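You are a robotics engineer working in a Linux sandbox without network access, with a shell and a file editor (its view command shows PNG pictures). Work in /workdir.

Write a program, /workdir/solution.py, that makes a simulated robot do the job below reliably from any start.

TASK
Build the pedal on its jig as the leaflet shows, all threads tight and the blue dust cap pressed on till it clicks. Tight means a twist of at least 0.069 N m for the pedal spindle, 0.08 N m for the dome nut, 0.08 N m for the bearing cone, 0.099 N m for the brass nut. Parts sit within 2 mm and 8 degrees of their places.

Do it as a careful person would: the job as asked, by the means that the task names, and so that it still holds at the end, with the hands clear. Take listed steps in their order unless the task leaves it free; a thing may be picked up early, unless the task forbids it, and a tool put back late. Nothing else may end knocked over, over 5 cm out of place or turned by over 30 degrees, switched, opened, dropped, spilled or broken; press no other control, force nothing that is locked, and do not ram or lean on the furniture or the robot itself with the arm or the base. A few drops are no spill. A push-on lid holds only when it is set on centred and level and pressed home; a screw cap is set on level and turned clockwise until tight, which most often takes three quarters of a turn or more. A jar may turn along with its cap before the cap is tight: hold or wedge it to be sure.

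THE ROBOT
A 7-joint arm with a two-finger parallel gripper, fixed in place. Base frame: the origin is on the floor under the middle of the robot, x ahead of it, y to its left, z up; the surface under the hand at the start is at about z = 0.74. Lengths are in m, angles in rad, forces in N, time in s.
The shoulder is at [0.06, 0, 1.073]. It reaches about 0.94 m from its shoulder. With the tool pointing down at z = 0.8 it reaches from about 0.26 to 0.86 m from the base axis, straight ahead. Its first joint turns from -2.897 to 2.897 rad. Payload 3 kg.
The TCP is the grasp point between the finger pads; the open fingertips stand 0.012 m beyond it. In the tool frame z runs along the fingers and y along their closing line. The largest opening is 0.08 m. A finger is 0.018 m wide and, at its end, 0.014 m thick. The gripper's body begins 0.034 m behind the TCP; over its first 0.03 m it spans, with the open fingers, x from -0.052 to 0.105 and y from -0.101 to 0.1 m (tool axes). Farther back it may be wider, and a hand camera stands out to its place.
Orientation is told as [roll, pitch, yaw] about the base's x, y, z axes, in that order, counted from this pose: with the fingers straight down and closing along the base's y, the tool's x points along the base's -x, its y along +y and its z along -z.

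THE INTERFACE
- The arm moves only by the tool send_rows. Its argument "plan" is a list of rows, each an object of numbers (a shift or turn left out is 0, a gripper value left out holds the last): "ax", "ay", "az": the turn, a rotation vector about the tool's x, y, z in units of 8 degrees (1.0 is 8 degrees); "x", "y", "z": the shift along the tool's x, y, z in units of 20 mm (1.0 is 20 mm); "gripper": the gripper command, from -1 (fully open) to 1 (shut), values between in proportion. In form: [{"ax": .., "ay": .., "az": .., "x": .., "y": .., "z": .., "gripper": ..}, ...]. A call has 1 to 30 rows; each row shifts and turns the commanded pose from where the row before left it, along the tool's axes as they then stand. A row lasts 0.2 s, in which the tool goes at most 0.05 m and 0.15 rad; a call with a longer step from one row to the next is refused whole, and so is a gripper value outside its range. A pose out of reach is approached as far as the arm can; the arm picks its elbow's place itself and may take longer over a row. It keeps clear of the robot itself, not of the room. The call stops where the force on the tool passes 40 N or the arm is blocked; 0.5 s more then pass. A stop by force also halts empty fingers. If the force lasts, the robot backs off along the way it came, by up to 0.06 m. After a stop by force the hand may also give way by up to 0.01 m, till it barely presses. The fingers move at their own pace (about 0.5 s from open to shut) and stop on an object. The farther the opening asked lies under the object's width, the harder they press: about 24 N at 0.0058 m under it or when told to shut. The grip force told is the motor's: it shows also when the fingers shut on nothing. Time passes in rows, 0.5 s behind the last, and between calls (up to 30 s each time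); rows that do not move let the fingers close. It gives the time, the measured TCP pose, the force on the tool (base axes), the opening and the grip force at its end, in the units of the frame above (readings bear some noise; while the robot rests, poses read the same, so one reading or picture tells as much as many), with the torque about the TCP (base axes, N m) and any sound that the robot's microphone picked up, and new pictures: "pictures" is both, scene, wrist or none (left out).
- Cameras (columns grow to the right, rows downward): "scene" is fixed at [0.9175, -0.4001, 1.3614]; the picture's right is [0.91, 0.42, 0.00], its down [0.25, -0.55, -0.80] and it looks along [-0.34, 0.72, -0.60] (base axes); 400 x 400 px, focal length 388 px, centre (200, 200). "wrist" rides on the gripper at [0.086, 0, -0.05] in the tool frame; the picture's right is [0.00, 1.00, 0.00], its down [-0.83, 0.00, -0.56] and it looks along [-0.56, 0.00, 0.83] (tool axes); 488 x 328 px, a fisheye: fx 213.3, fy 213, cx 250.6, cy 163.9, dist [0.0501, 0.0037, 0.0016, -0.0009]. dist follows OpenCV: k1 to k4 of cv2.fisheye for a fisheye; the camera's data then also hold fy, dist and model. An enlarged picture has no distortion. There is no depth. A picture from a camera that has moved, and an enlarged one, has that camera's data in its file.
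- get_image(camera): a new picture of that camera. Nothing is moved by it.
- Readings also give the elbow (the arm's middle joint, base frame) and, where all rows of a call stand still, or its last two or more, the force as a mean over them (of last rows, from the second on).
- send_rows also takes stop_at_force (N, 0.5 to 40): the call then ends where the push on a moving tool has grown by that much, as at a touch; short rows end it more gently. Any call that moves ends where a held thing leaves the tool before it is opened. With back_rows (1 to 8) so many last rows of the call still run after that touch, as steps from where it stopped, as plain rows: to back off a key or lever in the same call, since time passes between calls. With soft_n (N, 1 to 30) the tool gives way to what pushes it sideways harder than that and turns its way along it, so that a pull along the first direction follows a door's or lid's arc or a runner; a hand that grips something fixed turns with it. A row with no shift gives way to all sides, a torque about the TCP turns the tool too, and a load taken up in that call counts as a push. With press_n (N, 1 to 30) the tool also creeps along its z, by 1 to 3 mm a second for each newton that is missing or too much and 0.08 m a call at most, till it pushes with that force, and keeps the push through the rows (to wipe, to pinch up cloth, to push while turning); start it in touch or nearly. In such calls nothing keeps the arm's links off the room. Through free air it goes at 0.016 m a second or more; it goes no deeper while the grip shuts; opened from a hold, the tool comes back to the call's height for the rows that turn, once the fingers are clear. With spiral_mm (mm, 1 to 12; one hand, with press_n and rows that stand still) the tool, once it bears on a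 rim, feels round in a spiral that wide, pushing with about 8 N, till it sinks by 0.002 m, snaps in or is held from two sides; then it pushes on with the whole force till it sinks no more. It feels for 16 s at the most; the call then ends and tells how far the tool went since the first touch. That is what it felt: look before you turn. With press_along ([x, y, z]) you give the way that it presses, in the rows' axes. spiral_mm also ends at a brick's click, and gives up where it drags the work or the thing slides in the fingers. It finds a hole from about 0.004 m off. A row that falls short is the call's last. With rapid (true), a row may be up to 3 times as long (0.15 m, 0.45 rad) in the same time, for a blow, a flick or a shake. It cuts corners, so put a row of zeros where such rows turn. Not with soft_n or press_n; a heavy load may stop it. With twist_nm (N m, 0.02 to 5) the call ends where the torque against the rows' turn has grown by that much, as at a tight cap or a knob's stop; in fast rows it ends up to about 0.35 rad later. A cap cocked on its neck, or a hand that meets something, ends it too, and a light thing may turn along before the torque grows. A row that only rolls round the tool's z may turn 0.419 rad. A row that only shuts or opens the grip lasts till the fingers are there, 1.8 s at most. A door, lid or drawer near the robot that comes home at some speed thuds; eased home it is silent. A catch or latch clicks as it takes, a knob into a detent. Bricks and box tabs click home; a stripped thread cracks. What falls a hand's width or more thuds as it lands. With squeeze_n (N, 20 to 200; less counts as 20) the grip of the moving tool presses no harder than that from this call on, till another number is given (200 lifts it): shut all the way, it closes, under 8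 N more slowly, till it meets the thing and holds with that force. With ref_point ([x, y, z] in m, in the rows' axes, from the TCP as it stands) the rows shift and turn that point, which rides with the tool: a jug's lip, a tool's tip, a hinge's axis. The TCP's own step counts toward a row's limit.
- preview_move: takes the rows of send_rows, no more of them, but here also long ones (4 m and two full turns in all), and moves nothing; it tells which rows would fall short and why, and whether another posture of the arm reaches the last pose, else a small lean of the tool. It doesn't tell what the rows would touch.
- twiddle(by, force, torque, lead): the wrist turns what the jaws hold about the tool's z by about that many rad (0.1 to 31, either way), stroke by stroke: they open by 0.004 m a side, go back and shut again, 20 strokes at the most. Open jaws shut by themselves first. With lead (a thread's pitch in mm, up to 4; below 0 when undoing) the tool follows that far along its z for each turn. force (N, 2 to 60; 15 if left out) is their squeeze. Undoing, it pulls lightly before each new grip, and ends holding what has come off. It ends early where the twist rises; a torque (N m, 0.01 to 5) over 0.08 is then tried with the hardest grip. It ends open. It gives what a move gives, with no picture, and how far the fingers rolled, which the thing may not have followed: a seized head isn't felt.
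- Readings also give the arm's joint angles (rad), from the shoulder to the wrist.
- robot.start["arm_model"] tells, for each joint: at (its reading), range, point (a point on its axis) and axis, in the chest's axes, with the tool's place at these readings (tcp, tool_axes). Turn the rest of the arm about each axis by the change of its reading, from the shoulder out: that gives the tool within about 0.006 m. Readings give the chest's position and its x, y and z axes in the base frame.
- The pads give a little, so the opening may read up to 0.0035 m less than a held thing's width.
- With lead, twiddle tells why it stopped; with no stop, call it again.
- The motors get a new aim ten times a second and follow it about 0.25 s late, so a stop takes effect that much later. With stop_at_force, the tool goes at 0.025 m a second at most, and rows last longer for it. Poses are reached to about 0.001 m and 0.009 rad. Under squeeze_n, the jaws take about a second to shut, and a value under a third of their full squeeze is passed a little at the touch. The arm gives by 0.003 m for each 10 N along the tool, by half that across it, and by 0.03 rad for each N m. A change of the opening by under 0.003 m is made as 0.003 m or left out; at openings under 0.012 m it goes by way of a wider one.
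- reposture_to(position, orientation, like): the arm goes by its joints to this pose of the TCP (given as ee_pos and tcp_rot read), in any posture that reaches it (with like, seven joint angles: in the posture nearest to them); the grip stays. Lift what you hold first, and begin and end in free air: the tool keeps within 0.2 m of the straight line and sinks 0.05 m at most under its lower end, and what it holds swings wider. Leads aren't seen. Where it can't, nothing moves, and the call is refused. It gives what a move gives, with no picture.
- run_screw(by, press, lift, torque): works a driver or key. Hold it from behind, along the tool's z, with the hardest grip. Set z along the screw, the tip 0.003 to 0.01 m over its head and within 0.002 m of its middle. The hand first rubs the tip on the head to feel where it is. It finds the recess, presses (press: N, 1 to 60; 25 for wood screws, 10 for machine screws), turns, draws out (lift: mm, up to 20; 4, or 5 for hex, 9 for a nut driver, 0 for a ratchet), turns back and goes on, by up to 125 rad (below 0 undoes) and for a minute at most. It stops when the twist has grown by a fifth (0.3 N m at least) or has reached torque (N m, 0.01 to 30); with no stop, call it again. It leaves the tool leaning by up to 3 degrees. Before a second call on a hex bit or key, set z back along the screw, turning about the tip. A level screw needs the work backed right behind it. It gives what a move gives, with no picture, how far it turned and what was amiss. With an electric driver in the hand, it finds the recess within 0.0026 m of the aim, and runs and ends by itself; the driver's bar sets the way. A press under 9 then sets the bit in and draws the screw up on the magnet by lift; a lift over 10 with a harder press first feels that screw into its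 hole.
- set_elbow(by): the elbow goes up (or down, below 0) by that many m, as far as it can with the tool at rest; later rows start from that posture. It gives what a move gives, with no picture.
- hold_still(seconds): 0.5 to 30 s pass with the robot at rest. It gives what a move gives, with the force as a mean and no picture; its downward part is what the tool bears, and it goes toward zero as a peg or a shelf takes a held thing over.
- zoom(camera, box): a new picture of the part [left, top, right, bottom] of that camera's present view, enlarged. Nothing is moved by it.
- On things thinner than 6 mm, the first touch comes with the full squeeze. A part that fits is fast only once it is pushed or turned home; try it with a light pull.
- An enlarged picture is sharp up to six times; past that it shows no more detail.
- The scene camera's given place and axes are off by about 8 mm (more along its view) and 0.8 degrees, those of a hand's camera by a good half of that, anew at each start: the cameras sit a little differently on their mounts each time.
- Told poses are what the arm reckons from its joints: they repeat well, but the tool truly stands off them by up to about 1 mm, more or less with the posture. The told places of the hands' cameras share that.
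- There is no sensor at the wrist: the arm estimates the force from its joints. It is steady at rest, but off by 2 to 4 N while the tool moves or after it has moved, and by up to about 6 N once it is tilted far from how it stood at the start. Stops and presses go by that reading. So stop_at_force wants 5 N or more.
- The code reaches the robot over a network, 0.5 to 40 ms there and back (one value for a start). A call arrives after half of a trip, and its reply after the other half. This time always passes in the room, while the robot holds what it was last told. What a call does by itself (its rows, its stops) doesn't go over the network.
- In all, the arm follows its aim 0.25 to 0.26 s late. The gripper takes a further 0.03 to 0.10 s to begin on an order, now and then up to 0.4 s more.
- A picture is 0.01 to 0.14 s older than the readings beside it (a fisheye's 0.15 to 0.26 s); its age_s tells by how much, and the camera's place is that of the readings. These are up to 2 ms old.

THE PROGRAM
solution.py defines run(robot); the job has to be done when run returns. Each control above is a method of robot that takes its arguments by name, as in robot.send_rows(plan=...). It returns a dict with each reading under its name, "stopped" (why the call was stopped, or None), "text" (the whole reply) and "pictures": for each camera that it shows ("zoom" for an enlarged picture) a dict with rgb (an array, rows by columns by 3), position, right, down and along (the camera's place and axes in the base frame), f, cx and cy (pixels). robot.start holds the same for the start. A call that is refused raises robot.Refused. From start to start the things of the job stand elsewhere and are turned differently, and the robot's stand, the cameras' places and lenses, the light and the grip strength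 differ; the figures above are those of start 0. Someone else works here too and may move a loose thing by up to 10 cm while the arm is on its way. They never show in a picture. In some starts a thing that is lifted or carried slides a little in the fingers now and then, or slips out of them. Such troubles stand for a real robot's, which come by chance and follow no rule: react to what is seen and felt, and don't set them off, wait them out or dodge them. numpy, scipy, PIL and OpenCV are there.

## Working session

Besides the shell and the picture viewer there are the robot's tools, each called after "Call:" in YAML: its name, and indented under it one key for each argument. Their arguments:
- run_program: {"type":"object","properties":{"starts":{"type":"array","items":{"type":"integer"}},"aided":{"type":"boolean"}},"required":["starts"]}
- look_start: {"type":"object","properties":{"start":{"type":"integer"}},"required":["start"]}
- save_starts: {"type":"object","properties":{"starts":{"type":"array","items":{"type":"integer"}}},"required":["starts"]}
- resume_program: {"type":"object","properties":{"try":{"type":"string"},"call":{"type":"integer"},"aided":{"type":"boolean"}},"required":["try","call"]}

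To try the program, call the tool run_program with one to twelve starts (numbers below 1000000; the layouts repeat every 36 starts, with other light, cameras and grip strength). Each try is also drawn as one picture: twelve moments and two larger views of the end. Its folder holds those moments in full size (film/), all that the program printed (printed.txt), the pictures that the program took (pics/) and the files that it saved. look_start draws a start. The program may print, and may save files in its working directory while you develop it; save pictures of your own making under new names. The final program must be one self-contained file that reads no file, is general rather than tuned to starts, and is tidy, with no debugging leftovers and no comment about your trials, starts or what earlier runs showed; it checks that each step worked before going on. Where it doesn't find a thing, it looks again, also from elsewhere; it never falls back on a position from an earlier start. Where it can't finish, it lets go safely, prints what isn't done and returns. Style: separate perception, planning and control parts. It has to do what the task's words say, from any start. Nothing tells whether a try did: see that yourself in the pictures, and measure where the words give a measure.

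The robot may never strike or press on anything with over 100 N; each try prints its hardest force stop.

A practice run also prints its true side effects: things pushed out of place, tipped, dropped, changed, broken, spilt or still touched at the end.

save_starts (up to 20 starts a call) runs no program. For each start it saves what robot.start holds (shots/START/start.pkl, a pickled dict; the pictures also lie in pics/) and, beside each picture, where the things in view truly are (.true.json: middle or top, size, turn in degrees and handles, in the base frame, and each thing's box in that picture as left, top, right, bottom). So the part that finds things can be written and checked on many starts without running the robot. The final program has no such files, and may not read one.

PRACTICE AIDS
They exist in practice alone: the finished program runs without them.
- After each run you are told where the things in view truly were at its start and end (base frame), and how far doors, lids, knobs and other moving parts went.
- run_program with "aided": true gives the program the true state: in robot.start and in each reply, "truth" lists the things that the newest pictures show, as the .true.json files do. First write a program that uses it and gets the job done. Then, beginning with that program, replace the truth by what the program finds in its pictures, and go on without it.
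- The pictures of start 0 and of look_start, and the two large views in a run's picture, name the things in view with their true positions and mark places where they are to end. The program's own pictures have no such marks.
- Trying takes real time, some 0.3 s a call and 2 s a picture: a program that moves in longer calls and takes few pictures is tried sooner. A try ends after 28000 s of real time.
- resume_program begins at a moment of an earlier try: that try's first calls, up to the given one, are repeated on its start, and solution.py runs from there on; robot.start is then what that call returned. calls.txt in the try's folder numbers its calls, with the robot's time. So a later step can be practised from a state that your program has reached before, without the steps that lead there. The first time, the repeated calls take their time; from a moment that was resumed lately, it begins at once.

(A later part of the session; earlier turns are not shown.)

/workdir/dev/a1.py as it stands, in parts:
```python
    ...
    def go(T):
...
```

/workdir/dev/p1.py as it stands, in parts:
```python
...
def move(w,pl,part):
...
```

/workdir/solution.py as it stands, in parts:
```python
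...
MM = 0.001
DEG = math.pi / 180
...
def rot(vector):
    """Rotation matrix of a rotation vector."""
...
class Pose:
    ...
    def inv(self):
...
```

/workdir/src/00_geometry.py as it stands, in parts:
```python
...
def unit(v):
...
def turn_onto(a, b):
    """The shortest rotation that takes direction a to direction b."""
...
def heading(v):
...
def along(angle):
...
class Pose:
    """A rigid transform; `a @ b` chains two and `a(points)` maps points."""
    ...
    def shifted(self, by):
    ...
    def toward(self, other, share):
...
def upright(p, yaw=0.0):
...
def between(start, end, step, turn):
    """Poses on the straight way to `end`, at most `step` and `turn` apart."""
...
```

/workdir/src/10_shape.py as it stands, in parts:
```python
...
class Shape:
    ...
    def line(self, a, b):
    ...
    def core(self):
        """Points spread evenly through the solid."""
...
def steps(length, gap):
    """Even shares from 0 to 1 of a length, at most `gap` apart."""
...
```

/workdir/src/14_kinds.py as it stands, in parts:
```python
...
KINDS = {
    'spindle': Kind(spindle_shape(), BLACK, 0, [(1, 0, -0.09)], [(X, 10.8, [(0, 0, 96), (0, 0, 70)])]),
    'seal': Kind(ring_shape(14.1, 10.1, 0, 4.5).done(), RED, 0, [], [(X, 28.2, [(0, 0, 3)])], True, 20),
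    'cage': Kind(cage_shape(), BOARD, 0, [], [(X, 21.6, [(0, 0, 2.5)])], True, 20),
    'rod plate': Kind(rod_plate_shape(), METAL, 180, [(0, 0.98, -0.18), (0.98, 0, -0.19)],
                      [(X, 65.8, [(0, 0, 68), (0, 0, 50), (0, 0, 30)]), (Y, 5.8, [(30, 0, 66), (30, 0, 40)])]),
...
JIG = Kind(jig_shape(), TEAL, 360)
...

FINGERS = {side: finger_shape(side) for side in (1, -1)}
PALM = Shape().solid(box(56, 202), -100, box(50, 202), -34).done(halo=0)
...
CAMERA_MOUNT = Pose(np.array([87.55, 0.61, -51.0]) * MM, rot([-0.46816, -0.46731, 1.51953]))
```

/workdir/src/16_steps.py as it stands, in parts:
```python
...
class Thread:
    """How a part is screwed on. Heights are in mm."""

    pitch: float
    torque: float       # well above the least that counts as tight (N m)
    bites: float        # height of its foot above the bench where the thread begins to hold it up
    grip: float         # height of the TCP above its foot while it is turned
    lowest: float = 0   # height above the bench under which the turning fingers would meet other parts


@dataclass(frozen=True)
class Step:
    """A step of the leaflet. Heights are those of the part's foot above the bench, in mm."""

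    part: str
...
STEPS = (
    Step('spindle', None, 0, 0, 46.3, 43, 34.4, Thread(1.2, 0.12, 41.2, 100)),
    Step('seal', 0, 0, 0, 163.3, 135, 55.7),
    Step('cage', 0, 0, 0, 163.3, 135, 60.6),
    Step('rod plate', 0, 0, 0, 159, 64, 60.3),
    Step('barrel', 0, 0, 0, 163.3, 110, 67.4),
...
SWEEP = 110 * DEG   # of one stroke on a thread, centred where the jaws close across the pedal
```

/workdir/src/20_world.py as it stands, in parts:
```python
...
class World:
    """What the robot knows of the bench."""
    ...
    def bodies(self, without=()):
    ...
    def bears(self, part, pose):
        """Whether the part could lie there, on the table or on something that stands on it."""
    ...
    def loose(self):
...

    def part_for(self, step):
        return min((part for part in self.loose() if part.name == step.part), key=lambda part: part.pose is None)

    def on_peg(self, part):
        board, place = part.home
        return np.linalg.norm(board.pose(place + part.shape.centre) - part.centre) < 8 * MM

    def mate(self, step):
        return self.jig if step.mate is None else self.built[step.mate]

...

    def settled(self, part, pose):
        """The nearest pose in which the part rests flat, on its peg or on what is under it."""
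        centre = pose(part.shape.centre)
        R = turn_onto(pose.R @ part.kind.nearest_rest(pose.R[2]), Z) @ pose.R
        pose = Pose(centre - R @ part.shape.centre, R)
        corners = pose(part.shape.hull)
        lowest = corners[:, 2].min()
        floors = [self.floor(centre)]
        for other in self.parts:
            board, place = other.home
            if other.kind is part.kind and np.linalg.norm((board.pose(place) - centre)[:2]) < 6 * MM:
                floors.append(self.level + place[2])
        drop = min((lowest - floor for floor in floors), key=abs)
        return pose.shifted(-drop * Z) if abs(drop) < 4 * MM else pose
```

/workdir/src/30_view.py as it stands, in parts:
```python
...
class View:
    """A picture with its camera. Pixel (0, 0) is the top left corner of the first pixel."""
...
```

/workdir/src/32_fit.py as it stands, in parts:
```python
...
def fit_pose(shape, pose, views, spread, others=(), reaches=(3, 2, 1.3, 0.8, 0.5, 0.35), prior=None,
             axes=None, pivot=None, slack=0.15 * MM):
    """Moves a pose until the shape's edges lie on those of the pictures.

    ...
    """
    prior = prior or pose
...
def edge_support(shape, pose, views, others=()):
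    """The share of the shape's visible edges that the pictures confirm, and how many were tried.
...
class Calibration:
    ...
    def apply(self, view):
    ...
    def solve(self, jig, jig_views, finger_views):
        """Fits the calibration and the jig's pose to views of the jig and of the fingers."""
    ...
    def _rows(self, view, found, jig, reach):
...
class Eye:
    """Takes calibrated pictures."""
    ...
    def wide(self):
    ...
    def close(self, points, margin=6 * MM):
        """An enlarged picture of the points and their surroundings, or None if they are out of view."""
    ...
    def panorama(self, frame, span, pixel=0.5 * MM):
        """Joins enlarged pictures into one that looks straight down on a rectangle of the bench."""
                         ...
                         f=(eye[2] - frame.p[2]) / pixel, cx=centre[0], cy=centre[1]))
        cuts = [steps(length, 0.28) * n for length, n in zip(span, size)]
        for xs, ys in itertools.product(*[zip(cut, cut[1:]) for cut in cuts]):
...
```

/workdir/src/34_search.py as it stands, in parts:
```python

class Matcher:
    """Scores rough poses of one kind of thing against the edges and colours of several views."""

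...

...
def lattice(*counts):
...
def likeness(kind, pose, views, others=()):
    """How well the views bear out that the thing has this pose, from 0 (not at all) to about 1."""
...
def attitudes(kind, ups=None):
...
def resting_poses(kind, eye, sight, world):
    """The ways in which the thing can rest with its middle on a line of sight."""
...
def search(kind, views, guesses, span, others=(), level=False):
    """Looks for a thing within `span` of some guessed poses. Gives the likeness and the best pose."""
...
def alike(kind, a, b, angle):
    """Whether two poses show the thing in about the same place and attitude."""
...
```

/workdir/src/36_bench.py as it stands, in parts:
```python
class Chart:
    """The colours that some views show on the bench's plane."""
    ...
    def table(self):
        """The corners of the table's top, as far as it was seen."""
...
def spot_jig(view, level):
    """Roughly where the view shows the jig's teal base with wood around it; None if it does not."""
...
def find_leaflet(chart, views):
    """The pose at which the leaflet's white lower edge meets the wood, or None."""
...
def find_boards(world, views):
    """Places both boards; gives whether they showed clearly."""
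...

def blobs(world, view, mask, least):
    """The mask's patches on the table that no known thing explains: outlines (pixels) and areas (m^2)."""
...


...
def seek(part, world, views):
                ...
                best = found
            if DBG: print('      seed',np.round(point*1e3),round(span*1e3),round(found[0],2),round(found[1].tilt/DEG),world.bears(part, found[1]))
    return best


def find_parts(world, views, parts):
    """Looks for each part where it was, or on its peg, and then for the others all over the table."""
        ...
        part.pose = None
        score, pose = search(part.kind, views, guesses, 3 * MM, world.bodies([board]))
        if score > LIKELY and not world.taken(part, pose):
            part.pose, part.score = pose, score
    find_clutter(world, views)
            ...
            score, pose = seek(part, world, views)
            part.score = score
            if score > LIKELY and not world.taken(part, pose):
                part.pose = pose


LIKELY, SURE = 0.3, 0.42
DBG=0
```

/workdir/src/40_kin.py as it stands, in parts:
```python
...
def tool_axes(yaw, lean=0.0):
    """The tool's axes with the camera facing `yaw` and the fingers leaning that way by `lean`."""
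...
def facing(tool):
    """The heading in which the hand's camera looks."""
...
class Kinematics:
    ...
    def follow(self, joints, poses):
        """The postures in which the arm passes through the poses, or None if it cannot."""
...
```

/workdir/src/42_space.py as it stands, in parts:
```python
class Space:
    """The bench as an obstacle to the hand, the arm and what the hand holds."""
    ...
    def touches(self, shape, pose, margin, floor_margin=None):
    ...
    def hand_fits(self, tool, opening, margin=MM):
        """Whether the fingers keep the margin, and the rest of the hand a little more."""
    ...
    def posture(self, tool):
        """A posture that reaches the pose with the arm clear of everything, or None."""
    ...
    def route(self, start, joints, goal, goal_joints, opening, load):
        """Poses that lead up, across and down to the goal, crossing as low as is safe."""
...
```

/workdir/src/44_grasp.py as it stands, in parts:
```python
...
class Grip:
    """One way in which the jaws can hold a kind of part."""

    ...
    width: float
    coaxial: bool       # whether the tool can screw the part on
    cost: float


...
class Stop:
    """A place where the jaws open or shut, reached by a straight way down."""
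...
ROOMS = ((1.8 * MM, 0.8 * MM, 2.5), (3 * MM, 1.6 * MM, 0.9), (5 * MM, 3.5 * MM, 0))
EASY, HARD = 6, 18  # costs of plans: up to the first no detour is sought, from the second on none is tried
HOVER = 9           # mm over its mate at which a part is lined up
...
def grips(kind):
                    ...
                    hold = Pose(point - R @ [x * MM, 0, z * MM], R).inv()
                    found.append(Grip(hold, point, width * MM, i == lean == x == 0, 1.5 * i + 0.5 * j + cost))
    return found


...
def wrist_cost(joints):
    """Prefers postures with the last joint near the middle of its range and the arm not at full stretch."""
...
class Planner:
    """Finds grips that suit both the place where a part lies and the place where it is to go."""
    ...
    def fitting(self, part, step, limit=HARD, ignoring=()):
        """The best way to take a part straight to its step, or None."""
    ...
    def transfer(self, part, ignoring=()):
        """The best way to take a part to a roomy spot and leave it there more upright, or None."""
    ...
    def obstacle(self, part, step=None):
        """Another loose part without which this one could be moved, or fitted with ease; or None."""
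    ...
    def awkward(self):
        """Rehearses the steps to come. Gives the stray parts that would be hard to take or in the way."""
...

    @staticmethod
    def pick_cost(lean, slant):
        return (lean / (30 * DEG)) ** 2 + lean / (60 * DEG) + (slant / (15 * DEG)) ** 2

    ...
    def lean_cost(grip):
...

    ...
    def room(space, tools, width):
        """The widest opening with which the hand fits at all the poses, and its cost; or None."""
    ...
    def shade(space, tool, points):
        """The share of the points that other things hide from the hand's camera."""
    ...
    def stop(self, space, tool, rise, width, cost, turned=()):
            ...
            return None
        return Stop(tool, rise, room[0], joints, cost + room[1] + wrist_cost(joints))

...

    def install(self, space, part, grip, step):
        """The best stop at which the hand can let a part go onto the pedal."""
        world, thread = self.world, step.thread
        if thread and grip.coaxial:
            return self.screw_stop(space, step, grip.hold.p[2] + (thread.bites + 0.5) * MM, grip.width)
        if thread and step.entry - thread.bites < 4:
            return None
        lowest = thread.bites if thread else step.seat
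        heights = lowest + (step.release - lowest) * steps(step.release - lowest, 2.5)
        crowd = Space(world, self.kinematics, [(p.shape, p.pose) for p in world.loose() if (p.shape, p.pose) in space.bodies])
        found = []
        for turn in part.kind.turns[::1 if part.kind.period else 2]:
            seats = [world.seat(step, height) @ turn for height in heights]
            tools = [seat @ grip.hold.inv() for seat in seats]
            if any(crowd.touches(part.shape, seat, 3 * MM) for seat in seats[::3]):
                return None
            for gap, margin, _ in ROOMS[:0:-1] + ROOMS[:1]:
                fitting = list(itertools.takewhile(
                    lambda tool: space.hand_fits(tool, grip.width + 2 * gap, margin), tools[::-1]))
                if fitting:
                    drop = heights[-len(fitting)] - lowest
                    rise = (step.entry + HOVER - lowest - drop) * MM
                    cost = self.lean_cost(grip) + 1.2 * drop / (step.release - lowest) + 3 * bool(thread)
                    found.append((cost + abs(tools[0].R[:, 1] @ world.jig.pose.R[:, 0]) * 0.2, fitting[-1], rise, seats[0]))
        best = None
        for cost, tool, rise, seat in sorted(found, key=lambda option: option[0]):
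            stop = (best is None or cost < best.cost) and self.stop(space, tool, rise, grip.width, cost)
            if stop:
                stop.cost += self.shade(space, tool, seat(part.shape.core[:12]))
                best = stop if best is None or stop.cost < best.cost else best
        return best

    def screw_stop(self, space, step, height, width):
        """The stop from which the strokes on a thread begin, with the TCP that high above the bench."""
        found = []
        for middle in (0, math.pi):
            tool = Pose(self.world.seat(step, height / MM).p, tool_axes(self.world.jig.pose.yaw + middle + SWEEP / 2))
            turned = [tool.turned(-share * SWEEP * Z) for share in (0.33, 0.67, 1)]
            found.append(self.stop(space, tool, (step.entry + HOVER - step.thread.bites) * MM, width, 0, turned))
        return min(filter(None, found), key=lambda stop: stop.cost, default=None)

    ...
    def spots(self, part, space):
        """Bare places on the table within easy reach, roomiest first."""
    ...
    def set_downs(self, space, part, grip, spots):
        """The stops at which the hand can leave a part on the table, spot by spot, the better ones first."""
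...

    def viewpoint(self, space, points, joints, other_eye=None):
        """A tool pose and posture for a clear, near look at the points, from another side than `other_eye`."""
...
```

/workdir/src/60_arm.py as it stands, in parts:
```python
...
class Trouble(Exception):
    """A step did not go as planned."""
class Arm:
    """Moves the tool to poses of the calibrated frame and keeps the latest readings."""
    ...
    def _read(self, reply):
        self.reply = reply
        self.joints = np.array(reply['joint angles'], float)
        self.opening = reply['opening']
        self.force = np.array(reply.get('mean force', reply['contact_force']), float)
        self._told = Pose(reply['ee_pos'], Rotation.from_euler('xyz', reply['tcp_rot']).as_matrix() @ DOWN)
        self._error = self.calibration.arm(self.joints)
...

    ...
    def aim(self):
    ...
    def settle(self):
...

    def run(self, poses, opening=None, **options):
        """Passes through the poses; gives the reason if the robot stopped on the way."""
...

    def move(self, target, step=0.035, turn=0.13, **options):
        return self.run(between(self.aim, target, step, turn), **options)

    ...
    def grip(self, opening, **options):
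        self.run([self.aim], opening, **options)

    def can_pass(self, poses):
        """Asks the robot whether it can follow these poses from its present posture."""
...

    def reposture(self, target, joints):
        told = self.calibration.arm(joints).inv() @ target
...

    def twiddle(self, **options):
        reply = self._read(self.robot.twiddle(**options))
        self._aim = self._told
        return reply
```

```bash
cd /workdir
python3 - <<'E'
s=open('src/44_grasp.py').read()
s=s.replace("    coaxial: bool       # whether the tool can screw the part on\n    cost: float\n","    cost: float = 0\n")
s=s.replace("Grip(hold, point, width * MM, i == lean == x == 0, 1.5 * i + 0.5 * j + cost)","Grip(hold, point, width * MM, 1.5 * i + 0.5 * j + cost)")
a=s.index("    def install(self, space, part, grip, step):"); b=s.index("    @staticmethod\n    @functools.cache\n    def landing")
s=s[:a]+'''    def install(self, space, part, grip, step):
        """The best stop at which the hand can let a part go onto the pedal."""
        world = self.world
        heights = step.release + (step.seat - step.release) * steps(step.release - step.seat, 2.5)
        seats = [world.seat(step, height) for height in heights]
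        crowd = Space(world, self.kinematics, [body for body in world.bodies(world.fixed()) if body in space.bodies])
        if any(crowd.touches(part.shape, seat, 3 * MM) for seat in seats[::-3]):
            return None
        if step.thread:
            return self.first_stroke(space, step, grip)
        found = []
        for turn in part.kind.turns[::1 if part.kind.period else 2]:
            tools = [seat @ turn @ grip.hold.inv() for seat in seats]
            for gap, margin, _ in ROOMS:
                depth = len(list(itertools.takewhile(
                    lambda tool: space.hand_fits(tool, grip.width + 2 * gap, margin), tools)))
                if depth:
                    cost = 1.2 * (len(tools) - depth) / (len(tools) - 1) + 0.2 * abs(tools[0].R[:, 1] @ world.jig.pose.R[:, 0])
                    found.append((cost + self.lean_cost(grip), tools[depth - 1], (step.entry + HOVER - heights[depth - 1]) * MM))
        best = None
        for cost, tool, rise in sorted(found, key=lambda option: option[0]):
            stop = (best is None or cost < best.cost) and self.stop(space, tool, rise, grip.width, cost)
            if stop:
                stop.cost += self.shade(space, tool, seats[-1](part.shape.core[:12]))
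                best = stop if best is None or stop.cost < best.cost else best
        return best

    def first_stroke(self, space, step, grip):
        """The stop at which a held part meets its thread, with room to give it the first turn."""
        tool = self.world.seat(step, step.thread.bites) @ grip.hold.inv()
        for extra, middles in enumerate(((0, 180), (90, 270), (45, 135, 225, 315))):
            stop = self.stroke(space, step, tool, grip.width, middles)
            if stop:
                stop.cost += extra + self.lean_cost(grip)
                return stop
        return None

    def screwing(self, space, step):
        """The stop from which the later strokes on a thread begin, at their lowest."""
        tool = Pose(self.world.seat(step, step.thread.level(step.seat)).p, tool_axes(0))
        return self.stroke(space, step, tool, KINDS[step.part].pinches[0][1] * MM, (0, 180))

    def stroke(self, space, step, tool, width, middles):
        """The best stop for a stroke about the thread's axis that is centred on one of the headings."""
        axis, found = self.world.seat(step).p, []
        for middle in middles:
            start = tool.turned((self.world.jig.pose.yaw + middle * DEG + SWEEP / 2 - facing(tool)) * Z, axis)
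            turned = [start.turned(-share * SWEEP * Z, axis) for share in (0.25, 0.5, 0.75, 1)]
            found.append(self.stop(space, start, (step.entry + HOVER - step.thread.bites) * MM, width, 0, turned))
        return min(filter(None, found), key=lambda stop: stop.cost, default=None)

    def pressing(self, space, step):
        """The stop at which the shut fingertips rest on top of a part that is in its seat."""
        top = self.world.seat(step).p + (KINDS[step.part].shape.high[2] + TIPS) * Z
        found = [self.stop(space, Pose(top, tool_axes(yaw * DEG)), 0.02, 0, 0) for yaw in range(0, 360, 45)]
        return min(filter(None, found), key=lambda stop: stop.cost, default=None)

'''+s[b:]
s=s.replace("return Stop(tool, rise, room[0], joints, cost + room[1] + wrist_cost(joints))","return Stop(tool, rise, room[0], joints, cost + room[1] + max(map(wrist_cost, [joints] + postures[-1:])))")
s=s.replace('''    def viewpoint(self''','''    def station(self, space, eye, yaw, lean=0.0):
        """A tool pose and posture with the camera at a point, or as little nearer the robot as need be."""
        R = tool_axes(yaw, lean)
        inward = unit((self.kinematics.shoulder - eye) * [1, 1, 0])
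        for shift in (0, 0.03, 0.06, -0.03, 0.1, -0.06, 0.15, -0.1, 0.2, -0.15):
            tool = Pose(eye + shift * inward - R @ CAMERA_MOUNT.p, R)
            joints = space.posture(tool) if space.hand_fits(tool, 0.08, 12 * MM) else None
            if joints is not None:
                return tool, joints
        return None

    def viewpoint(self''')
open('src/44_grasp.py','w').write(s)

s=open('src/16_steps.py').read()
s=s.replace('''meet other parts

''','''meet other parts

    def level(self, foot):
        """The TCP's height for turning the part with its foot at that height."""
        return max(foot + self.grip, self.lowest)

''')
open('src/16_steps.py','w').write(s)

s=open('src/14_kinds.py').read()
s=s.replace("FINGERS = {","TIPS = 12 * MM      # how far the fingers reach beyond the TCP\nFINGERS = {")
open('src/14_kinds.py','w').write(s)

s=open('src/20_world.py').read()
s=s.replace('''    def part_for(self, step):''','''    def fixed(self):
        return [self.jig, self.leaflet] + self.boards + self.built

    def part_for(self, step):''')
s=s.replace('''    def settled(self, part, pose):''','''    def in_line(self, part, step, below):
        """Whether the part stands in line with its seat, with its foot under that height."""
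        if part.pose is None:
            return False
        seat = self.seat(step, self.height(part.pose))
        off = np.linalg.norm(part.centre - seat(part.shape.centre))
        return off < 2.5 * MM and part.pose.tilt < 8 * DEG and step.seat - 2 < self.height(part.pose) < below

    def settled(self, part, pose):''')
open('src/20_world.py','w').write(s)

s=open('src/36_bench.py').read()
s=s.replace("            if DBG: print('      seed',np.round(point*1e3),round(span*1e3),round(found[0],2),round(found[1].tilt/DEG),world.bears(part, found[1]))\n","")
s=s.replace("part.pose, part.score = pose, score","part.pose = pose").replace("            part.score = score\n","")
s=s[:s.index("\n\nLIKELY, SURE")]
open('src/36_bench.py','w').write(s)
s=open('src/34_search.py').read()
s=s.replace("\nclass Matcher:","\nLIKELY, SURE = 0.3, 0.42    # likenesses from which a thing counts as found, and as found beyond doubt\n\n\nclass Matcher:",1)
open('src/34_search.py','w').write(s)
s=open('src/32_fit.py').read()
s=s.replace("steps(length, 0.28)","steps(length, 0.31)")
open('src/32_fit.py','w').write(s)
E
cat > src/38_close.py <<'E'


FINE = (1.5, 1, 0.7, 0.5, 0.35)     # mm within which edges are sought, round by round


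def polish(world, part, pose, views):
    """Refines a part's pose, taking it to rest flat unless the views speak against that.

    Gives the likeness, the pose and whether it rests flat.
    """
    others, shape = world.bodies([part]), part.shape
    free = fit_pose(shape, pose, views, (2, 2, 2, 5, 5, 8), others, FINE)
    flat = fit_pose(shape, world.settled(part, free), views, (2, 2, 0.3, 0.4, 0.4, 8), others, (2, *FINE))
    scores = [likeness(part.kind, fitted, views, others)[0] for fitted in (free, flat)]
    return (scores[0], free, False) if scores[0] > scores[1] + 0.08 else (scores[1], flat, True)


def examine(world, part, views):
    """Finds a part in near views of the place where it was; gives what `polish` gives."""
    guesses, eye = [part.pose], views[0].pose.p
    if not world.on_peg(part):
        guesses += resting_poses(part.kind, eye, unit(part.centre - eye), world)
    found = search(part.kind, views, guesses, 5 * MM, world.bodies([part]))[1]
    return max((polish(world, part, pose, views) for pose in (part.pose, found)), key=lambda result: result[0])


def measure_hold(kind, hold, contact, views, others):
    """How a part sits in the jaws now, given how it sat and the point at which they touch it."""
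    shape, tool = kind.shape, views[0].tool

    def fitted(pose, spread, prior):
        pose = fit_pose(shape, pose, views, spread, others, FINE, prior, tool.R, contact)
        return edge_support(shape, pose, views, others)[0], pose

    expected = tool @ hold
    firm = fitted(expected, (0.3, 0.15, 0.4, 0.5, 0.8, 0.5), expected)
    matcher = Matcher(kind, views[:1], expected(shape.centre), 0.012, max(MM, shape.radius / 40), others)
    slides = matcher.step * lattice(0, 0, math.ceil(0.012 / matcher.step))
    tilted = [expected.turned(angle * DEG * tool.R[:, 1], expected(contact)) for angle in range(-45, 46, 3)]
    guess = max((matcher.best(pose, slides) for pose in tilted), key=lambda found: found[0])[1]
    slid = fitted(guess, (1.5, 0.15, 5, 0.5, 15, 0.5), expected)
    return tool.inv() @ (slid if slid[0] > firm[0] + 0.08 else firm)[1]


def measure_seat(world, step, view, others):
    """A step's seat as it shows in a near view of the mate's mouth."""
    mate, seat = world.mate(step), world.seat(step, step.entry)
    spread = (0.4, 0.4, 0.15, 0.3, 0.3, 2 if mate in world.built else 0.1)
    seen = fit_pose(mate.shape, mate.pose, [view], spread, others, FINE, pivot=mate.pose.inv()(seat.p))
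    if edge_support(mate.shape, seen, [view], others)[0] < LIKELY:
        return seat
    seen = seen @ mate.pose.inv() @ seat
    return upright([*seen.p[:2], seat.p[2]], seen.yaw)


def find_in_line(world, part, step, views, expected):
    """Looks for a part along the line of its seat, first at the expected height. Gives likeness and pose."""
    kind, shape, others = part.kind, part.shape, world.bodies([part])
    yaws = [Pose(R=rot(angle * DEG * Z)) for angle in ((0, 15, 30, 45) if kind.period == 60 else (0,))]

    def fitted(pose, spread):
        pose = fit_pose(shape, pose, views, spread, others, FINE)
        return likeness(kind, pose, views, others)[0], pose

    near = max((fitted(world.seat(step, expected) @ yaw, (0.4, 0.4, 1.5, 1, 1, 10)) for yaw in yaws), key=lambda found: found[0])
    span = (step.entry + 3 - step.seat) * MM
    matcher = Matcher(kind, views, world.seat(step)(shape.centre) + span / 2 * Z, span, MM, others)
    bases = [world.seat(step).shifted(share * span * Z) @ yaw for share in steps(span, 8 * MM) for yaw in yaws]
    guess = max((matcher.best(base, 0.7 * MM * lattice(1, 1, 6)) for base in bases), key=lambda found: found[0])[1]
    far = fitted(guess, (1.5, 1.5, 2, 8, 8, 10))
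    return far if far[0] > near[0] + 0.08 else near
E
python3 - <<'E'
s=open('/workdir/src/60_arm.py').read()
s=s.replace('''        self.force = np.array(reply.get('mean force', reply['contact_force']), float)
''','''        self.sounds += [line for line in reply.get('text', '').splitlines() if line.startswith('heard')]
''').replace("        self.reply = reply\n","")
a=s.index("    def run(self, poses, opening=None"); b=s.index("    def move(self")
s=s[:a]+'''    def run(self, poses, openings=(), **options):
        """Passes through the poses; gives the reason if the robot stopped on the way.

        `openings` holds pairs of a pose's number and the opening that the jaws get there.
        """
        for first in range(0, len(poses), 30):
            rows, last = self._rows(poses[first:first + 30])
            for number, opening in openings:
                if 0 <= number - first < 30:
                    rows[number - first]['gripper'] = float(np.clip(1 - opening / 0.04, -1, 1))
            before = self._aim
            reply = self._read(self.robot.send_rows(plan=rows, **options))
            stopped, self._aim = reply['stopped'], last
            if stopped and "row's line" in stopped:
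                way = unit(last.p - before.p)
                self._aim = Pose(last.p + way * ((self._told.p - last.p) @ way), last.R)
            elif stopped:
                self._aim = self._told
            slack = 1 if np.linalg.norm(reply['contact_force']) < 6 else 4
            if np.dot(self._aim.gap(self._told), (1 / (3 * MM), 1 / (2 * DEG))) > slack:
                self._aim = self._told
            if stopped:
                return stopped
        return None

'''+s[b:]
s=s.replace("        self.run([self.aim], opening, **options)\n","        self.run([self.aim], [(0, opening)], **options)\n        self._settled = True\n")
a=s.index("    def can_pass"); b=s.index("    def reposture")
s=s[:a]+'''    def align(self, target, point):
        """Moves to the target and corrects the aim until a point of the tool is plumb with its place there."""
        stopped = self.move(target, 0.01)
        for _ in range(2):
            self.settle()
            error = (target(point) - self.pose(point)) * [1, 1, 0]
            if stopped or np.linalg.norm(error) < 0.6 * MM:
                break
            stopped = self.shift(error)
        return stopped

'''+s[b:]
s=s.replace('''        reply = self._read(self.robot.twiddle(**options))
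        self._aim = self._told
        return reply
''','''        """Gives whether the twist reached the torque asked for."""
        reply = self._read(self.robot.twiddle(**options))
        self._aim = self._told
        return 'rose to the torque' in reply['text']
''')
open('/workdir/src/60_arm.py','w').write(s)
E
cat > src/62_hand.py <<'E'

class Hand:
    """Travels over the bench, takes parts and lets them go."""

    def __init__(self, arm, planner):
        self.arm, self.planner, self.world = arm, planner, planner.world
        self.part = self.grip = None    # what it holds, and how

    def check(self, stopped=None):
        """Raises Trouble if the part is gone from the jaws or a move was cut short."""
        if self.part and self.arm.opening < max(self.grip.width - 5 * MM, MM):
            name, self.part = self.part.name, None
            raise Trouble(f'the {name} slipped out of the jaws')
        if stopped:
            raise Trouble(stopped)

    def travel(self, goal, joints, opening=None):
        """Goes to a pose over everything in the way. The jaws narrow as it sets out, and widen when it is there."""
        arm, space = self.arm, self.planner.space()
        load = self.part and (self.part.shape, self.grip.hold)
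        narrowing = [(0, opening)] if opening is not None and opening < arm.opening else []
        path = space.route(arm.aim, arm.joints, goal, joints, arm.opening, load)
        postures = arm.kinematics.follow(arm.joints, path)
        if not postures or np.abs(postures[-1] - joints).max() > 0.6 or not all(map(space.arm_fits, postures[::2])):
            swing = space.swing(arm.aim, arm.joints, goal, arm.opening, load)
            if swing is None:
                raise Trouble('there is no way for the arm')
            self.check(arm.move(swing[0], 0.03))
            self.check(arm.reposture(*swing[1:]))
            path = between(arm.aim, goal, 0.03, 0.13)
        self.check(arm.run(path, narrowing))
        if np.dot(arm.pose.gap(goal), (1 / (8 * MM), 1 / (5 * DEG))) > 1:
            raise Trouble('the arm fell short')
        if opening is not None and opening > arm.opening + 2 * MM:
            arm.grip(opening)

    def hover(self, stop, opening=None):
        self.travel(stop.tool.shifted(stop.rise * Z), stop.joints, opening)

    def lower(self, z, force, step=5 * MM):
        """Goes straight down until the TCP is at that height or meets that force; gives how far it is short."""
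        self.arm.shift((z - self.arm.pose.p[2]) * Z, step, stop_at_force=force)
        self.check()
        return self.arm.pose.p[2] - z

    def rise(self, z):
        self.check(self.arm.shift((z - self.arm.pose.p[2]) * Z, 8 * MM))

    def take(self, part, grip, top):
        """From above a part, goes down, grips it and lifts it back to the height `top`."""
        arm, tool = self.arm, part.pose @ grip.hold.inv()
        self.check(arm.align(tool.shifted((top - tool.p[2]) * Z), grip.hold(grip.contact)))
        if self.lower(tool.p[2], 12) < 2.5 * MM:
            arm.settle()
            before, opening = arm.pose.inv() @ part.pose, arm.opening
            arm.grip(0, squeeze_n=part.kind.squeeze)
            if max(grip.width - 3.5 * MM, MM) < arm.opening < grip.width + 2.2 * MM:
                R = turn_onto(before.R @ grip.hold.R[1], Y) @ before.R
                hold = Pose(before(grip.contact) * [1, 0, 1] - R @ grip.contact, R)
                self.part, self.grip, part.pose = part, Grip(hold, grip.contact, grip.width), None
                return self.rise(top)
            arm.grip(opening)
        self.planner.failures.append(tool)
        self.rise(top)
        raise Trouble(f'the jaws missed the {part.name}')

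    def release(self, opening):
        part, self.part = self.part, None
        part.pose = self.arm.pose @ self.grip.hold
        self.arm.grip(opening)

    def stroke(self, start, drop, opening):
        """From a pose, grips what is between the jaws, turns it clockwise, lets go and turns back."""
        end = start.shifted(-drop * Z)
        shares = np.arange(1, 6) / 5
        forth = [start.toward(end, share).turned(-share * SWEEP * Z) for share in shares]
        back = [end.turned((share - 1) * SWEEP * Z) for share in shares]
        self.check(self.arm.run([start] + forth + forth[-1:] * 2 + back, [(0, 0), (7, opening)], squeeze_n=20))
E
cat > src/64_scout.py <<'E'


# Places of the camera and middles of its pictures for an overview (jig's frame), a second choice after the first.
OVERVIEWS = ([((0.22, -0.18), 0.12, 0.62), ((-0.02, -0.18), -0.02, 0.76), ((-0.26, -0.18), -0.2, 0.62)],
             [((0.32, 0.03), 0.18, 0.62), ((0.05, 0.02), 0, 0.9), ((-0.32, 0.03), -0.3, 0.62)])
# Heading (from the jig's y axis), lean, distance and height of the camera for each calibration view.
JIG_VIEWS = ((0, 20, 0.19, 0.19), (55, 0, 0.1, 0.2), (105, 0, 0.1, 0.19), (0, 0, 0.09, 0.19), (-55, 0, 0.1, 0.2),
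             (-105, 0, 0.1, 0.19))


class Scout:
    """Moves the camera about and keeps the picture of the world up to date."""

    def __init__(self, robot, hand):
        self.robot, self.hand = robot, hand
        self.arm, self.planner, self.world = hand.arm, hand.planner, hand.world
        self.eye = Eye(robot, self.arm)

    def stand(self, eye, yaw, lean=0.0):
        """Takes the camera to a point or near it, if it can."""
        station = self.planner.station(self.planner.space(), eye, yaw, lean)
        if station:
            self.hand.travel(*station, 0.08)
        return bool(station)

    def picture(self, points, margin=6 * MM):
        view = self.eye.close(points, margin)
        if view is None:
            raise Trouble('the camera cannot see the place')
        return view

    def sightings(self):
        """Places where the jig seems to be: in the scene picture, then in pictures from around the robot."""
        level = self.world.level
        yield spot_jig(View(self.robot.get_image(camera='scene')['pictures']['scene']), level)
        for bearing in np.array([40, 0, 80, -40, -80]) * DEG:
            if self.stand(0.45 * along(bearing) + (level + 0.42) * Z, bearing):
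                yield spot_jig(self.eye.wide(), level)

    def find_jig(self):
        for fit, point in self.sightings():
            bearing = heading(point)
            if fit > 0.25 and self.stand(point - 0.15 * along(bearing) + 0.38 * Z, bearing):
                view = self.eye.panorama(upright(point, bearing), (0.28, 0.28))
                score, pose = search(JIG, [view], [Pose(point, R) for R in attitudes(JIG)], 0.045, level=True)
                if score > LIKELY:
                    self.world.jig.pose = pose
                    return
        raise Trouble('the jig was not found')

    def overview(self, stations):
        jig, views = self.world.jig.pose, []
        for place, middle, width in stations:
            if self.stand(jig([*place, 0.39]), jig.yaw + math.pi / 2):
                views.append(self.eye.panorama(jig @ Pose([middle, 0.06, 0]), (width, 0.62)))
        return views

    def calibrate(self):
        """Looks at the jig from several sides and at the fingers, and solves for the camera and the arm."""
        arm, jig, jig_views, finger_views = self.arm, self.world.jig, [], []
        for opening, sides in ((0.02, [0]), (0.05, [1, -1]), (0.08, [1, -1])):
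            arm.grip(opening)
            finger_views += [self.picture(arm.pose(side * (opening / 2 + 0.006) * Y), 0.022) for side in sides]
        for extra in (0, 25):
            for turn, lean, distance, height in JIG_VIEWS:
                yaw = jig.pose.yaw + (90 + turn + extra) * DEG
                if self.stand(jig.pose.p - distance * along(yaw) + height * Z, yaw, lean * DEG):
                    jig_views.append(self.picture(jig.pose(JIG.shape.hull), 12 * MM))
            jig.pose = arm.calibration.solve(jig.pose, jig_views, finger_views)
            if len(jig_views) > 3 and edge_support(JIG.shape, jig.pose, jig_views)[0] > 0.55:
                self.world.level = jig.pose.p[2]
                return
        raise Trouble('the camera could not be calibrated')

    def first_survey(self):
        """Finds the jig and what stands around it, calibrates, and then finds the parts."""
        world, views = self.world, []
        self.find_jig()
        for stations in OVERVIEWS:
            views += self.overview(stations)
            if find_fixtures(world, views):
                break
        else:
            raise Trouble('the boards and the leaflet were not found')
        for part in world.parts:
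            part.pose = world.peg(part)
        self.calibrate()
        for view in views:
            self.arm.calibration.apply(view)
        self.survey(views)

    def survey(self, views=None):
        """Finds the boards and the loose parts anew, from a second side if any is missing."""
        world = self.world
        views = views or self.overview(OVERVIEWS[0])
        for part in filter(world.on_peg, world.loose()):
            part.pose = None
        find_fixtures(world, views)
        find_parts(world, views, world.loose())
        missing = [part for part in world.loose() if part.pose is None]
        if missing:
            find_parts(world, views + self.overview(OVERVIEWS[1]), missing)

    def visit(self, points, other_eye=None):
        """A near picture of some points from a good side."""
        viewpoint = self.planner.viewpoint(self.planner.space(), points, self.arm.joints, other_eye)
        if viewpoint is None:
            raise Trouble('there is no place to look from')
        self.hand.travel(*viewpoint, 0.08)
        return self.picture(points, 12 * MM)

    def look_at(self, part):
        """Takes a part's pose anew from near views, and gives those."""
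        views, points = [], part.pose(part.shape.hull[::1 + len(part.shape.hull) // 24])
        while len(views) < 3:
            views.append(self.visit(points, views[-1].pose.p if views else None))
            score, pose, flat = examine(self.world, part, views)
            if score > (LIKELY if len(views) > 1 else SURE if flat else 1):
                part.pose = pose
                return views
        part.pose = None
        raise Trouble(f'the {part.name} is not where it was')

    def confirm(self, part, views):
        """From above a part, refines its pose with one more view."""
        view = self.picture(part.pose(part.shape.hull))
        score, pose, _ = polish(self.world, part, part.pose, views + [view])
        alone, count = likeness(part.kind, pose, [view], self.world.bodies([part]))
        if score < LIKELY or (count > 30 and alone < 0.7 * LIKELY) or not alike(part.kind, pose, part.pose, 0.2):
            raise Trouble(f'the {part.name} has moved')
        part.pose = pose

    def review_hold(self, views=()):
        """Measures how the part sits in the jaws; gives whether that has changed much."""
        hand = self.hand
        self.arm.settle()
        grip, view = hand.grip, self.picture((self.arm.pose @ hand.grip.hold)(hand.part.shape.hull), 8 * MM)
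        hold = measure_hold(hand.part.kind, grip.hold, grip.contact, [view, *views], self.world.bodies())
        hand.grip = Grip(hold, hold.inv()(grip.hold(grip.contact)), grip.width)
        return np.linalg.norm(hold(grip.contact) - grip.hold(grip.contact)) > 1.5 * MM or hold.gap(grip.hold)[1] > 3 * DEG

    def inspect(self, part, step, expected):
        """Finds a part on the line of its seat, looking from further sides unless it is at the expected height."""
        world = self.world
        ends = np.vstack([world.seat(step, height)(part.shape.hull) for height in (step.seat, expected + 8)])
        views = [self.picture(ends)]
        while True:
            score, pose = find_in_line(world, part, step, views, expected)
            if len(views) == 3 or score > LIKELY and (len(views) > 1 or abs(world.height(pose) - expected) < 1.2):
                part.pose = pose if score > LIKELY else None
                return
            ends = np.vstack([world.seat(step, height)(part.shape.core[:10]) for height in (step.seat, step.entry)])
            views.append(self.visit(ends, views[-1].pose.p))
E
cat > src/66_build.py <<'E'


# Shifts (mm, ahead of the camera and to its left) with which a part is tried on its mate.
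TRIES = ((0, 0), (0, 0), (1, 0), (-1, 0), (0, 1), (0, -1), (2, 0), (-2, 0))
SEATED = 1.5    # mm above its seat up to which a part counts as home


class Builder:
    """Works through the steps of the leaflet."""

    def __init__(self, robot):
        self.refused = robot.Refused
        self.world, self.arm = World(), Arm(robot)
        self.planner = Planner(self.world, self.arm.kinematics)
        self.hand = Hand(self.arm, self.planner)
        self.scout = Scout(robot, self.hand)

    def build(self):
        self.persist(self.scout.first_survey, 2)
        self.persist(self.prepare, 4)
        for step in STEPS:
            self.persist(functools.partial(self.perform, step), 8)

    def persist(self, task, attempts):
        """Tries a task until it goes through, freeing the hand after each failure."""
        for left in reversed(range(attempts)):
            try:
                self.free_hand()
                return task()
            except (Trouble, self.refused):
                if not left:
                    raise

    def free_hand(self):
        """Puts down what the hand still holds."""
        hand = self.hand
        if hand.part:
            self.set_down(None)

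    def prepare(self):
        """Moves the parts that would be hard to take, or in the way, once the pedal grows."""
        for _ in range(3):
            if not [part for part in self.planner.awkward() if self.clear_away(part)]:
                return

    def find(self, part):
        """Near views of a part, after a new survey if its place is unknown."""
        if part.pose is None:
            self.scout.survey()
        if part.pose is None:
            raise Trouble(f'the {part.name} was not found')
        return self.scout.look_at(part)

    def clear_away(self, part):
        """Brings a part upright to a roomy spot, in as many moves as that takes; gives whether it could."""
        views = self.find(part)
        for _ in range(4):
            plan = self.planner.transfer(part)
            if plan is None:
                other = self.planner.obstacle(part)
                if other is None or not self.clear_away(other):
                    return False
            else:
                self.take(part, plan, views)
                self.set_down(plan.place)
            views = self.find(part)
            if plan and abs(part.pose.R[2, 2]) > 0.9 and (part.kind.reversible or part.pose.R[2, 2] > 0):
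                break
        return True

    def take(self, part, plan, views):
        stop, part.pose = plan.pick, plan.pose
        eye = (stop.tool.shifted(stop.rise * Z) @ CAMERA_MOUNT).p
        if all(unit(eye - part.centre) @ unit(view.pose.p - part.centre) > 0.9 for view in views):
            views = views + [self.scout.visit(part.pose(part.shape.core[:20]), eye)]
        self.hand.hover(stop, stop.opening)
        self.scout.confirm(part, views)
        self.hand.take(part, plan.grip, stop.tool.p[2] + stop.rise)

    def set_down(self, stop):
        """Leaves the held part on the table, at the stop if there is one and the part has not slid."""
        hand, planner, part = self.hand, self.planner, self.hand.part
        for _ in range(3):
            space = planner.space()
            stop = stop or next(planner.set_downs(space, part, hand.grip, planner.spots(part, space)), None)
            if stop is None:
                raise Trouble(f'there is no place to put the {part.name} down')
            hand.hover(stop)
            opening, slid = stop.opening, self.scout.review_hold()
            if not slid:
                break
            stop = None
        top = self.arm.pose.p[2]
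        gap = (self.arm.pose @ hand.grip.hold)(part.shape.hull)[:, 2].min() - self.world.level
        hand.lower(top - gap + 0.3 * MM, 8, 3 * MM)
        hand.release(opening)
        part.pose = self.world.settled(part, part.pose)
        hand.rise(max(top, part.pose(part.shape.hull)[:, 2].max() + 0.022))

    def perform(self, step):
        world, part = self.world, self.world.part_for(step)
        holds = step.thread.bites - 0.7 if step.thread else step.release if step.snaps else step.seat + SEATED
        if not world.in_line(part, step, holds):
            self.place(part, step, self.fetch(part, step))
        if step.thread:
            self.screw(part, step)
        if step.snaps:
            self.press(part, step)
        if not world.in_line(part, step, step.seat + SEATED):
            raise Trouble(f'the {part.name} is not in its seat')
        world.built.append(part)

    def fetch(self, part, step):
        """Takes a part in a grip that suits its step; gives the stop at which it is to be let go."""
        planner = self.planner
        for limit in (EASY, EASY, HARD):
            views = self.find(part)
            plan = planner.fitting(part, step, limit)
            if plan is None and not self.clear_away(planner.obstacle(part, step) or part):
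                plan = planner.fitting(part, step, HARD)
            if plan:
                self.take(part, plan, views)
                return plan.place.tool @ plan.grip.hold, plan.place
        raise Trouble(f'there is no way to take the {part.name}')

    def place(self, part, step, goal):
        """Puts the held part onto its mate, gives it the first turn if it has a thread, and lets go."""
        arm, hand, world, thread = self.arm, self.hand, self.world, step.thread
        stop = self.insert(part, step, *goal)
        if thread:
            axis, start = (arm.aim @ hand.grip.hold).p, arm.aim
            turns = [start.turned(-s * SWEEP * Z, axis).shifted(-s * thread.pitch / 3 * MM * Z) for s in steps(SWEEP, 0.13)]
            hand.check(arm.run(turns[1:], squeeze_n=20))
        hand.release(stop.opening)
        expected = thread.bites - thread.pitch / 3 if thread else world.height(part.pose) if step.snaps else step.seat
        part.pose = world.seat(step, expected)
        hand.rise(stop.tool.p[2] + min(stop.rise, 0.04))
        self.scout.inspect(part, step, expected)
        if not world.in_line(part, step, step.release + 1):
            raise Trouble(f'the {part.name} did not go on')

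    def insert(self, part, step, goal, stop):
        """Lines the held part up over its mate and lowers it as far as the stop; gives the stop that it used."""
        arm, hand, world = self.arm, self.hand, self.world
        for ahead, left in TRIES:
            hand.hover(stop)
            mouth = world.seat(step, step.entry)
            view = self.scout.picture([mouth.p - 8 * MM * Z, mouth.p + 0.015 * Z], 0.016)
            if self.scout.review_hold([view]):
                stop = self.planner.install(self.planner.space(), part, hand.grip, step)
                if stop is None:
                    break
                goal = stop.tool @ hand.grip.hold
                continue
            hold, yaw = hand.grip.hold, facing(arm.pose)
            others = world.bodies([world.mate(step)]) + [(part.shape, view.tool @ hold)]
            target = measure_seat(world, step, view, others) @ mouth.inv() @ goal
            target = target.shifted((ahead * along(yaw) + left * along(yaw + math.pi / 2)) * MM)
            tool = target @ hold.inv()
            hand.check(arm.align(tool.shifted((step.entry + 3 - world.height(target)) * MM * Z), hold.p))
            if step.thread:
                hand.lower(tool.p[2] - 2.5 * MM, 7, 2 * MM)
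            else:
                hand.lower(tool.p[2] + 0.5 * MM, 13, 2.5 * MM)
            if world.height(arm.pose @ hold) < step.release + 1:
                return stop
            hand.rise(stop.tool.p[2] + stop.rise)
        raise Trouble(f'the {part.name} does not go onto its place')

    def screw(self, part, step):
        """Runs a part down its thread in quick strokes, and tightens it with strokes that feel the twist."""
        arm, hand, world, thread = self.arm, self.hand, self.world, step.thread
        stop = self.planner.screwing(self.planner.space([part]), step)
        if stop is None:
            raise Trouble(f'there is no room to turn the {part.name}')
        height, advance = world.height(part.pose), thread.pitch / 3

        def start():
            return stop.tool.shifted((thread.level(height) - thread.level(step.seat)) * MM * Z)

        above = stop.tool.shifted((part.pose(part.shape.hull)[:, 2].max() + TIPS + 6 * MM - stop.tool.p[2]) * Z)
        hand.travel(above, stop.joints, stop.opening)
        hand.check(arm.align(above, TIPS * Z))
        stop.tool = Pose([*arm.aim.p[:2], stop.tool.p[2]], stop.tool.R)
        if hand.lower(start().p[2], 10) > 2.5 * MM:
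            raise Trouble(f'the fingers do not pass the {part.name}')
        while (strokes := min(9, int((height - step.seat - 0.9) / advance))) > 0:
            before = height
            for _ in range(strokes):
                first, height = start(), height - advance
                hand.stroke(first, first.p[2] - start().p[2], stop.opening)
            score, part.pose = find_in_line(world, part, step, [self.scout.picture(part.pose(part.shape.hull))], height)
            if score < LIKELY or strokes > 3 and world.height(part.pose) > (before + height) / 2 + 0.3:
                hand.rise(above.p[2])
                self.scout.inspect(part, step, height)
                raise Trouble(f'the {part.name} does not run down its thread')
            height = min(world.height(part.pose), before - advance)
        for _ in range(14):
            if arm.twiddle(by=SWEEP, lead=thread.pitch, torque=thread.torque, force=15):
                hand.rise(above.p[2])
                return self.scout.inspect(part, step, step.seat)
            height = max(height - advance, step.seat)
            hand.check(arm.move(start(), turn=0.14, openings=[(0, stop.opening)]))
        hand.rise(above.p[2])
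        raise Trouble(f'the {part.name} does not get tight')

    def press(self, part, step):
        """Presses a part home with the shut fingertips."""
        arm, hand = self.arm, self.hand
        stop = self.planner.pressing(self.planner.space([part]), step)
        if stop is None:
            raise Trouble(f'there is no room to press the {part.name}')
        hand.hover(stop, 0)
        hand.check(arm.align(stop.tool.shifted(stop.rise * Z), TIPS * Z))
        for force in (28, 36):
            hand.lower(stop.tool.p[2] - 0.014, force, 1.5 * MM)
            hand.rise(stop.tool.p[2] + stop.rise)
            if any('click' in sound for sound in arm.sounds):
                break
        arm.grip(0.08)
        self.scout.inspect(part, step, step.seat)

    def withdraw(self):
        """Ends with the hand empty, open and well above the bench."""
        try:
            self.free_hand()
        finally:
            self.hand.rise(max(self.arm.pose.p[2], self.world.level + 0.26))


def run(robot):
    builder = Builder(robot)
    for task in (builder.build, builder.withdraw):
        try:
            task()
        except (Trouble, robot.Refused) as trouble:
            print(f'Stopped: {trouble}.')
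    left = [step.part for step in STEPS[len(builder.world.built):]]
    print(f'Not done: {", ".join(left)}.' if left else 'The pedal is built.')
E
python3 - <<'E'
s=open('/workdir/src/20_world.py').read()
a=s.index("    def on_peg(self, part):"); b=s.index("    def mate(self, step):")
s=s[:a]+'''    def peg(self, part):
        board, place = part.home
        return board.pose @ Pose(place)

    def on_peg(self, part):
        return part.pose is not None and np.linalg.norm(self.peg(part)(part.shape.centre) - part.centre) < 8 * MM

'''+s[b:]
open('/workdir/src/20_world.py','w').write(s)
s=open('/workdir/src/36_bench.py').read()
s=s.replace('''def blobs(''','''def find_fixtures(world, views):
    """Places the table, the leaflet and the boards; gives whether all of them showed."""
    chart = Chart(views, world.jig.pose.p, 0.56)
    world.table = chart.table()
    world.leaflet.pose = find_leaflet(chart, views) or world.leaflet.pose
    return find_boards(world, views) and world.leaflet.pose is not None


def blobs(''')
s=s.replace('''        board, place = part.home
        guesses = [part.pose] if part.pose else [board.pose @ Pose(place, R) for R in attitudes(part.kind, [Z])]
''','''        guesses = [part.pose] if part.pose else [world.peg(part) @ Pose(R=R) for R in attitudes(part.kind, [Z])]
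''').replace("world.bodies([board]))","world.bodies(part.home[:1]))")
open('/workdir/src/36_bench.py','w').write(s)
E
cat dev/tr.py | cut -c1-200; cat dev/mont.py
```

```text
from lib import *
def truth(i):
    T={}
    for c in ('scene','wrist'):
        for t in json.load(open(f'/workdir/shots/{i}/pics/000_{c}.true.json'))['things']: T[(t['name'],tuple(t['centre']))]=t
    return list(T.values())
def loada(i):
    d=pickle.load(open(f'/workdir/data/a{i}.pkl','rb')); out={'rough':d.pop('rough')}
    for k,l in d.items():
        out[k]=[]
        for x in l:
            v=View.__new__(View); v.__dict__.update(x)
            for a in ('told','pose','tool','real'):
                if a in x: setattr(v,a,Pose(*x[a]))
            out[k].append(v)
    return out
SEEN=[0,1,3,4,5,6,7,8,9,10,11,13]
import sys,glob
from PIL import Image, ImageDraw
def mont(files,out='/workdir/m.png',cols=4,size=488):
    n=len(files); cols=min(cols,n); rows=(n+cols-1)//cols
    ims=[Image.open(f).convert('RGB') if isinstance(f,str) else Image.fromarray(f) for f in files]
    h=max(int(size*i.height/i.width) for i in ims)
    W=Image.new('RGB',(cols*size,rows*h))
    for i,(im,f) in enumerate(zip(ims,files)):
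        im=im.resize((size,int(size*im.height/im.width)),Image.LANCZOS)
        ImageDraw.Draw(im).text((3,3),f.split('/')[-1] if isinstance(f,str) else str(i),fill=(255,255,0))
        W.paste(im,((i%cols)*size,(i//cols)*h))
    W.save(out)
if __name__=='__main__':
    cols,size=int(sys.argv[1]),int(sys.argv[2]); mont(sys.argv[3:],cols=cols,size=size)
```

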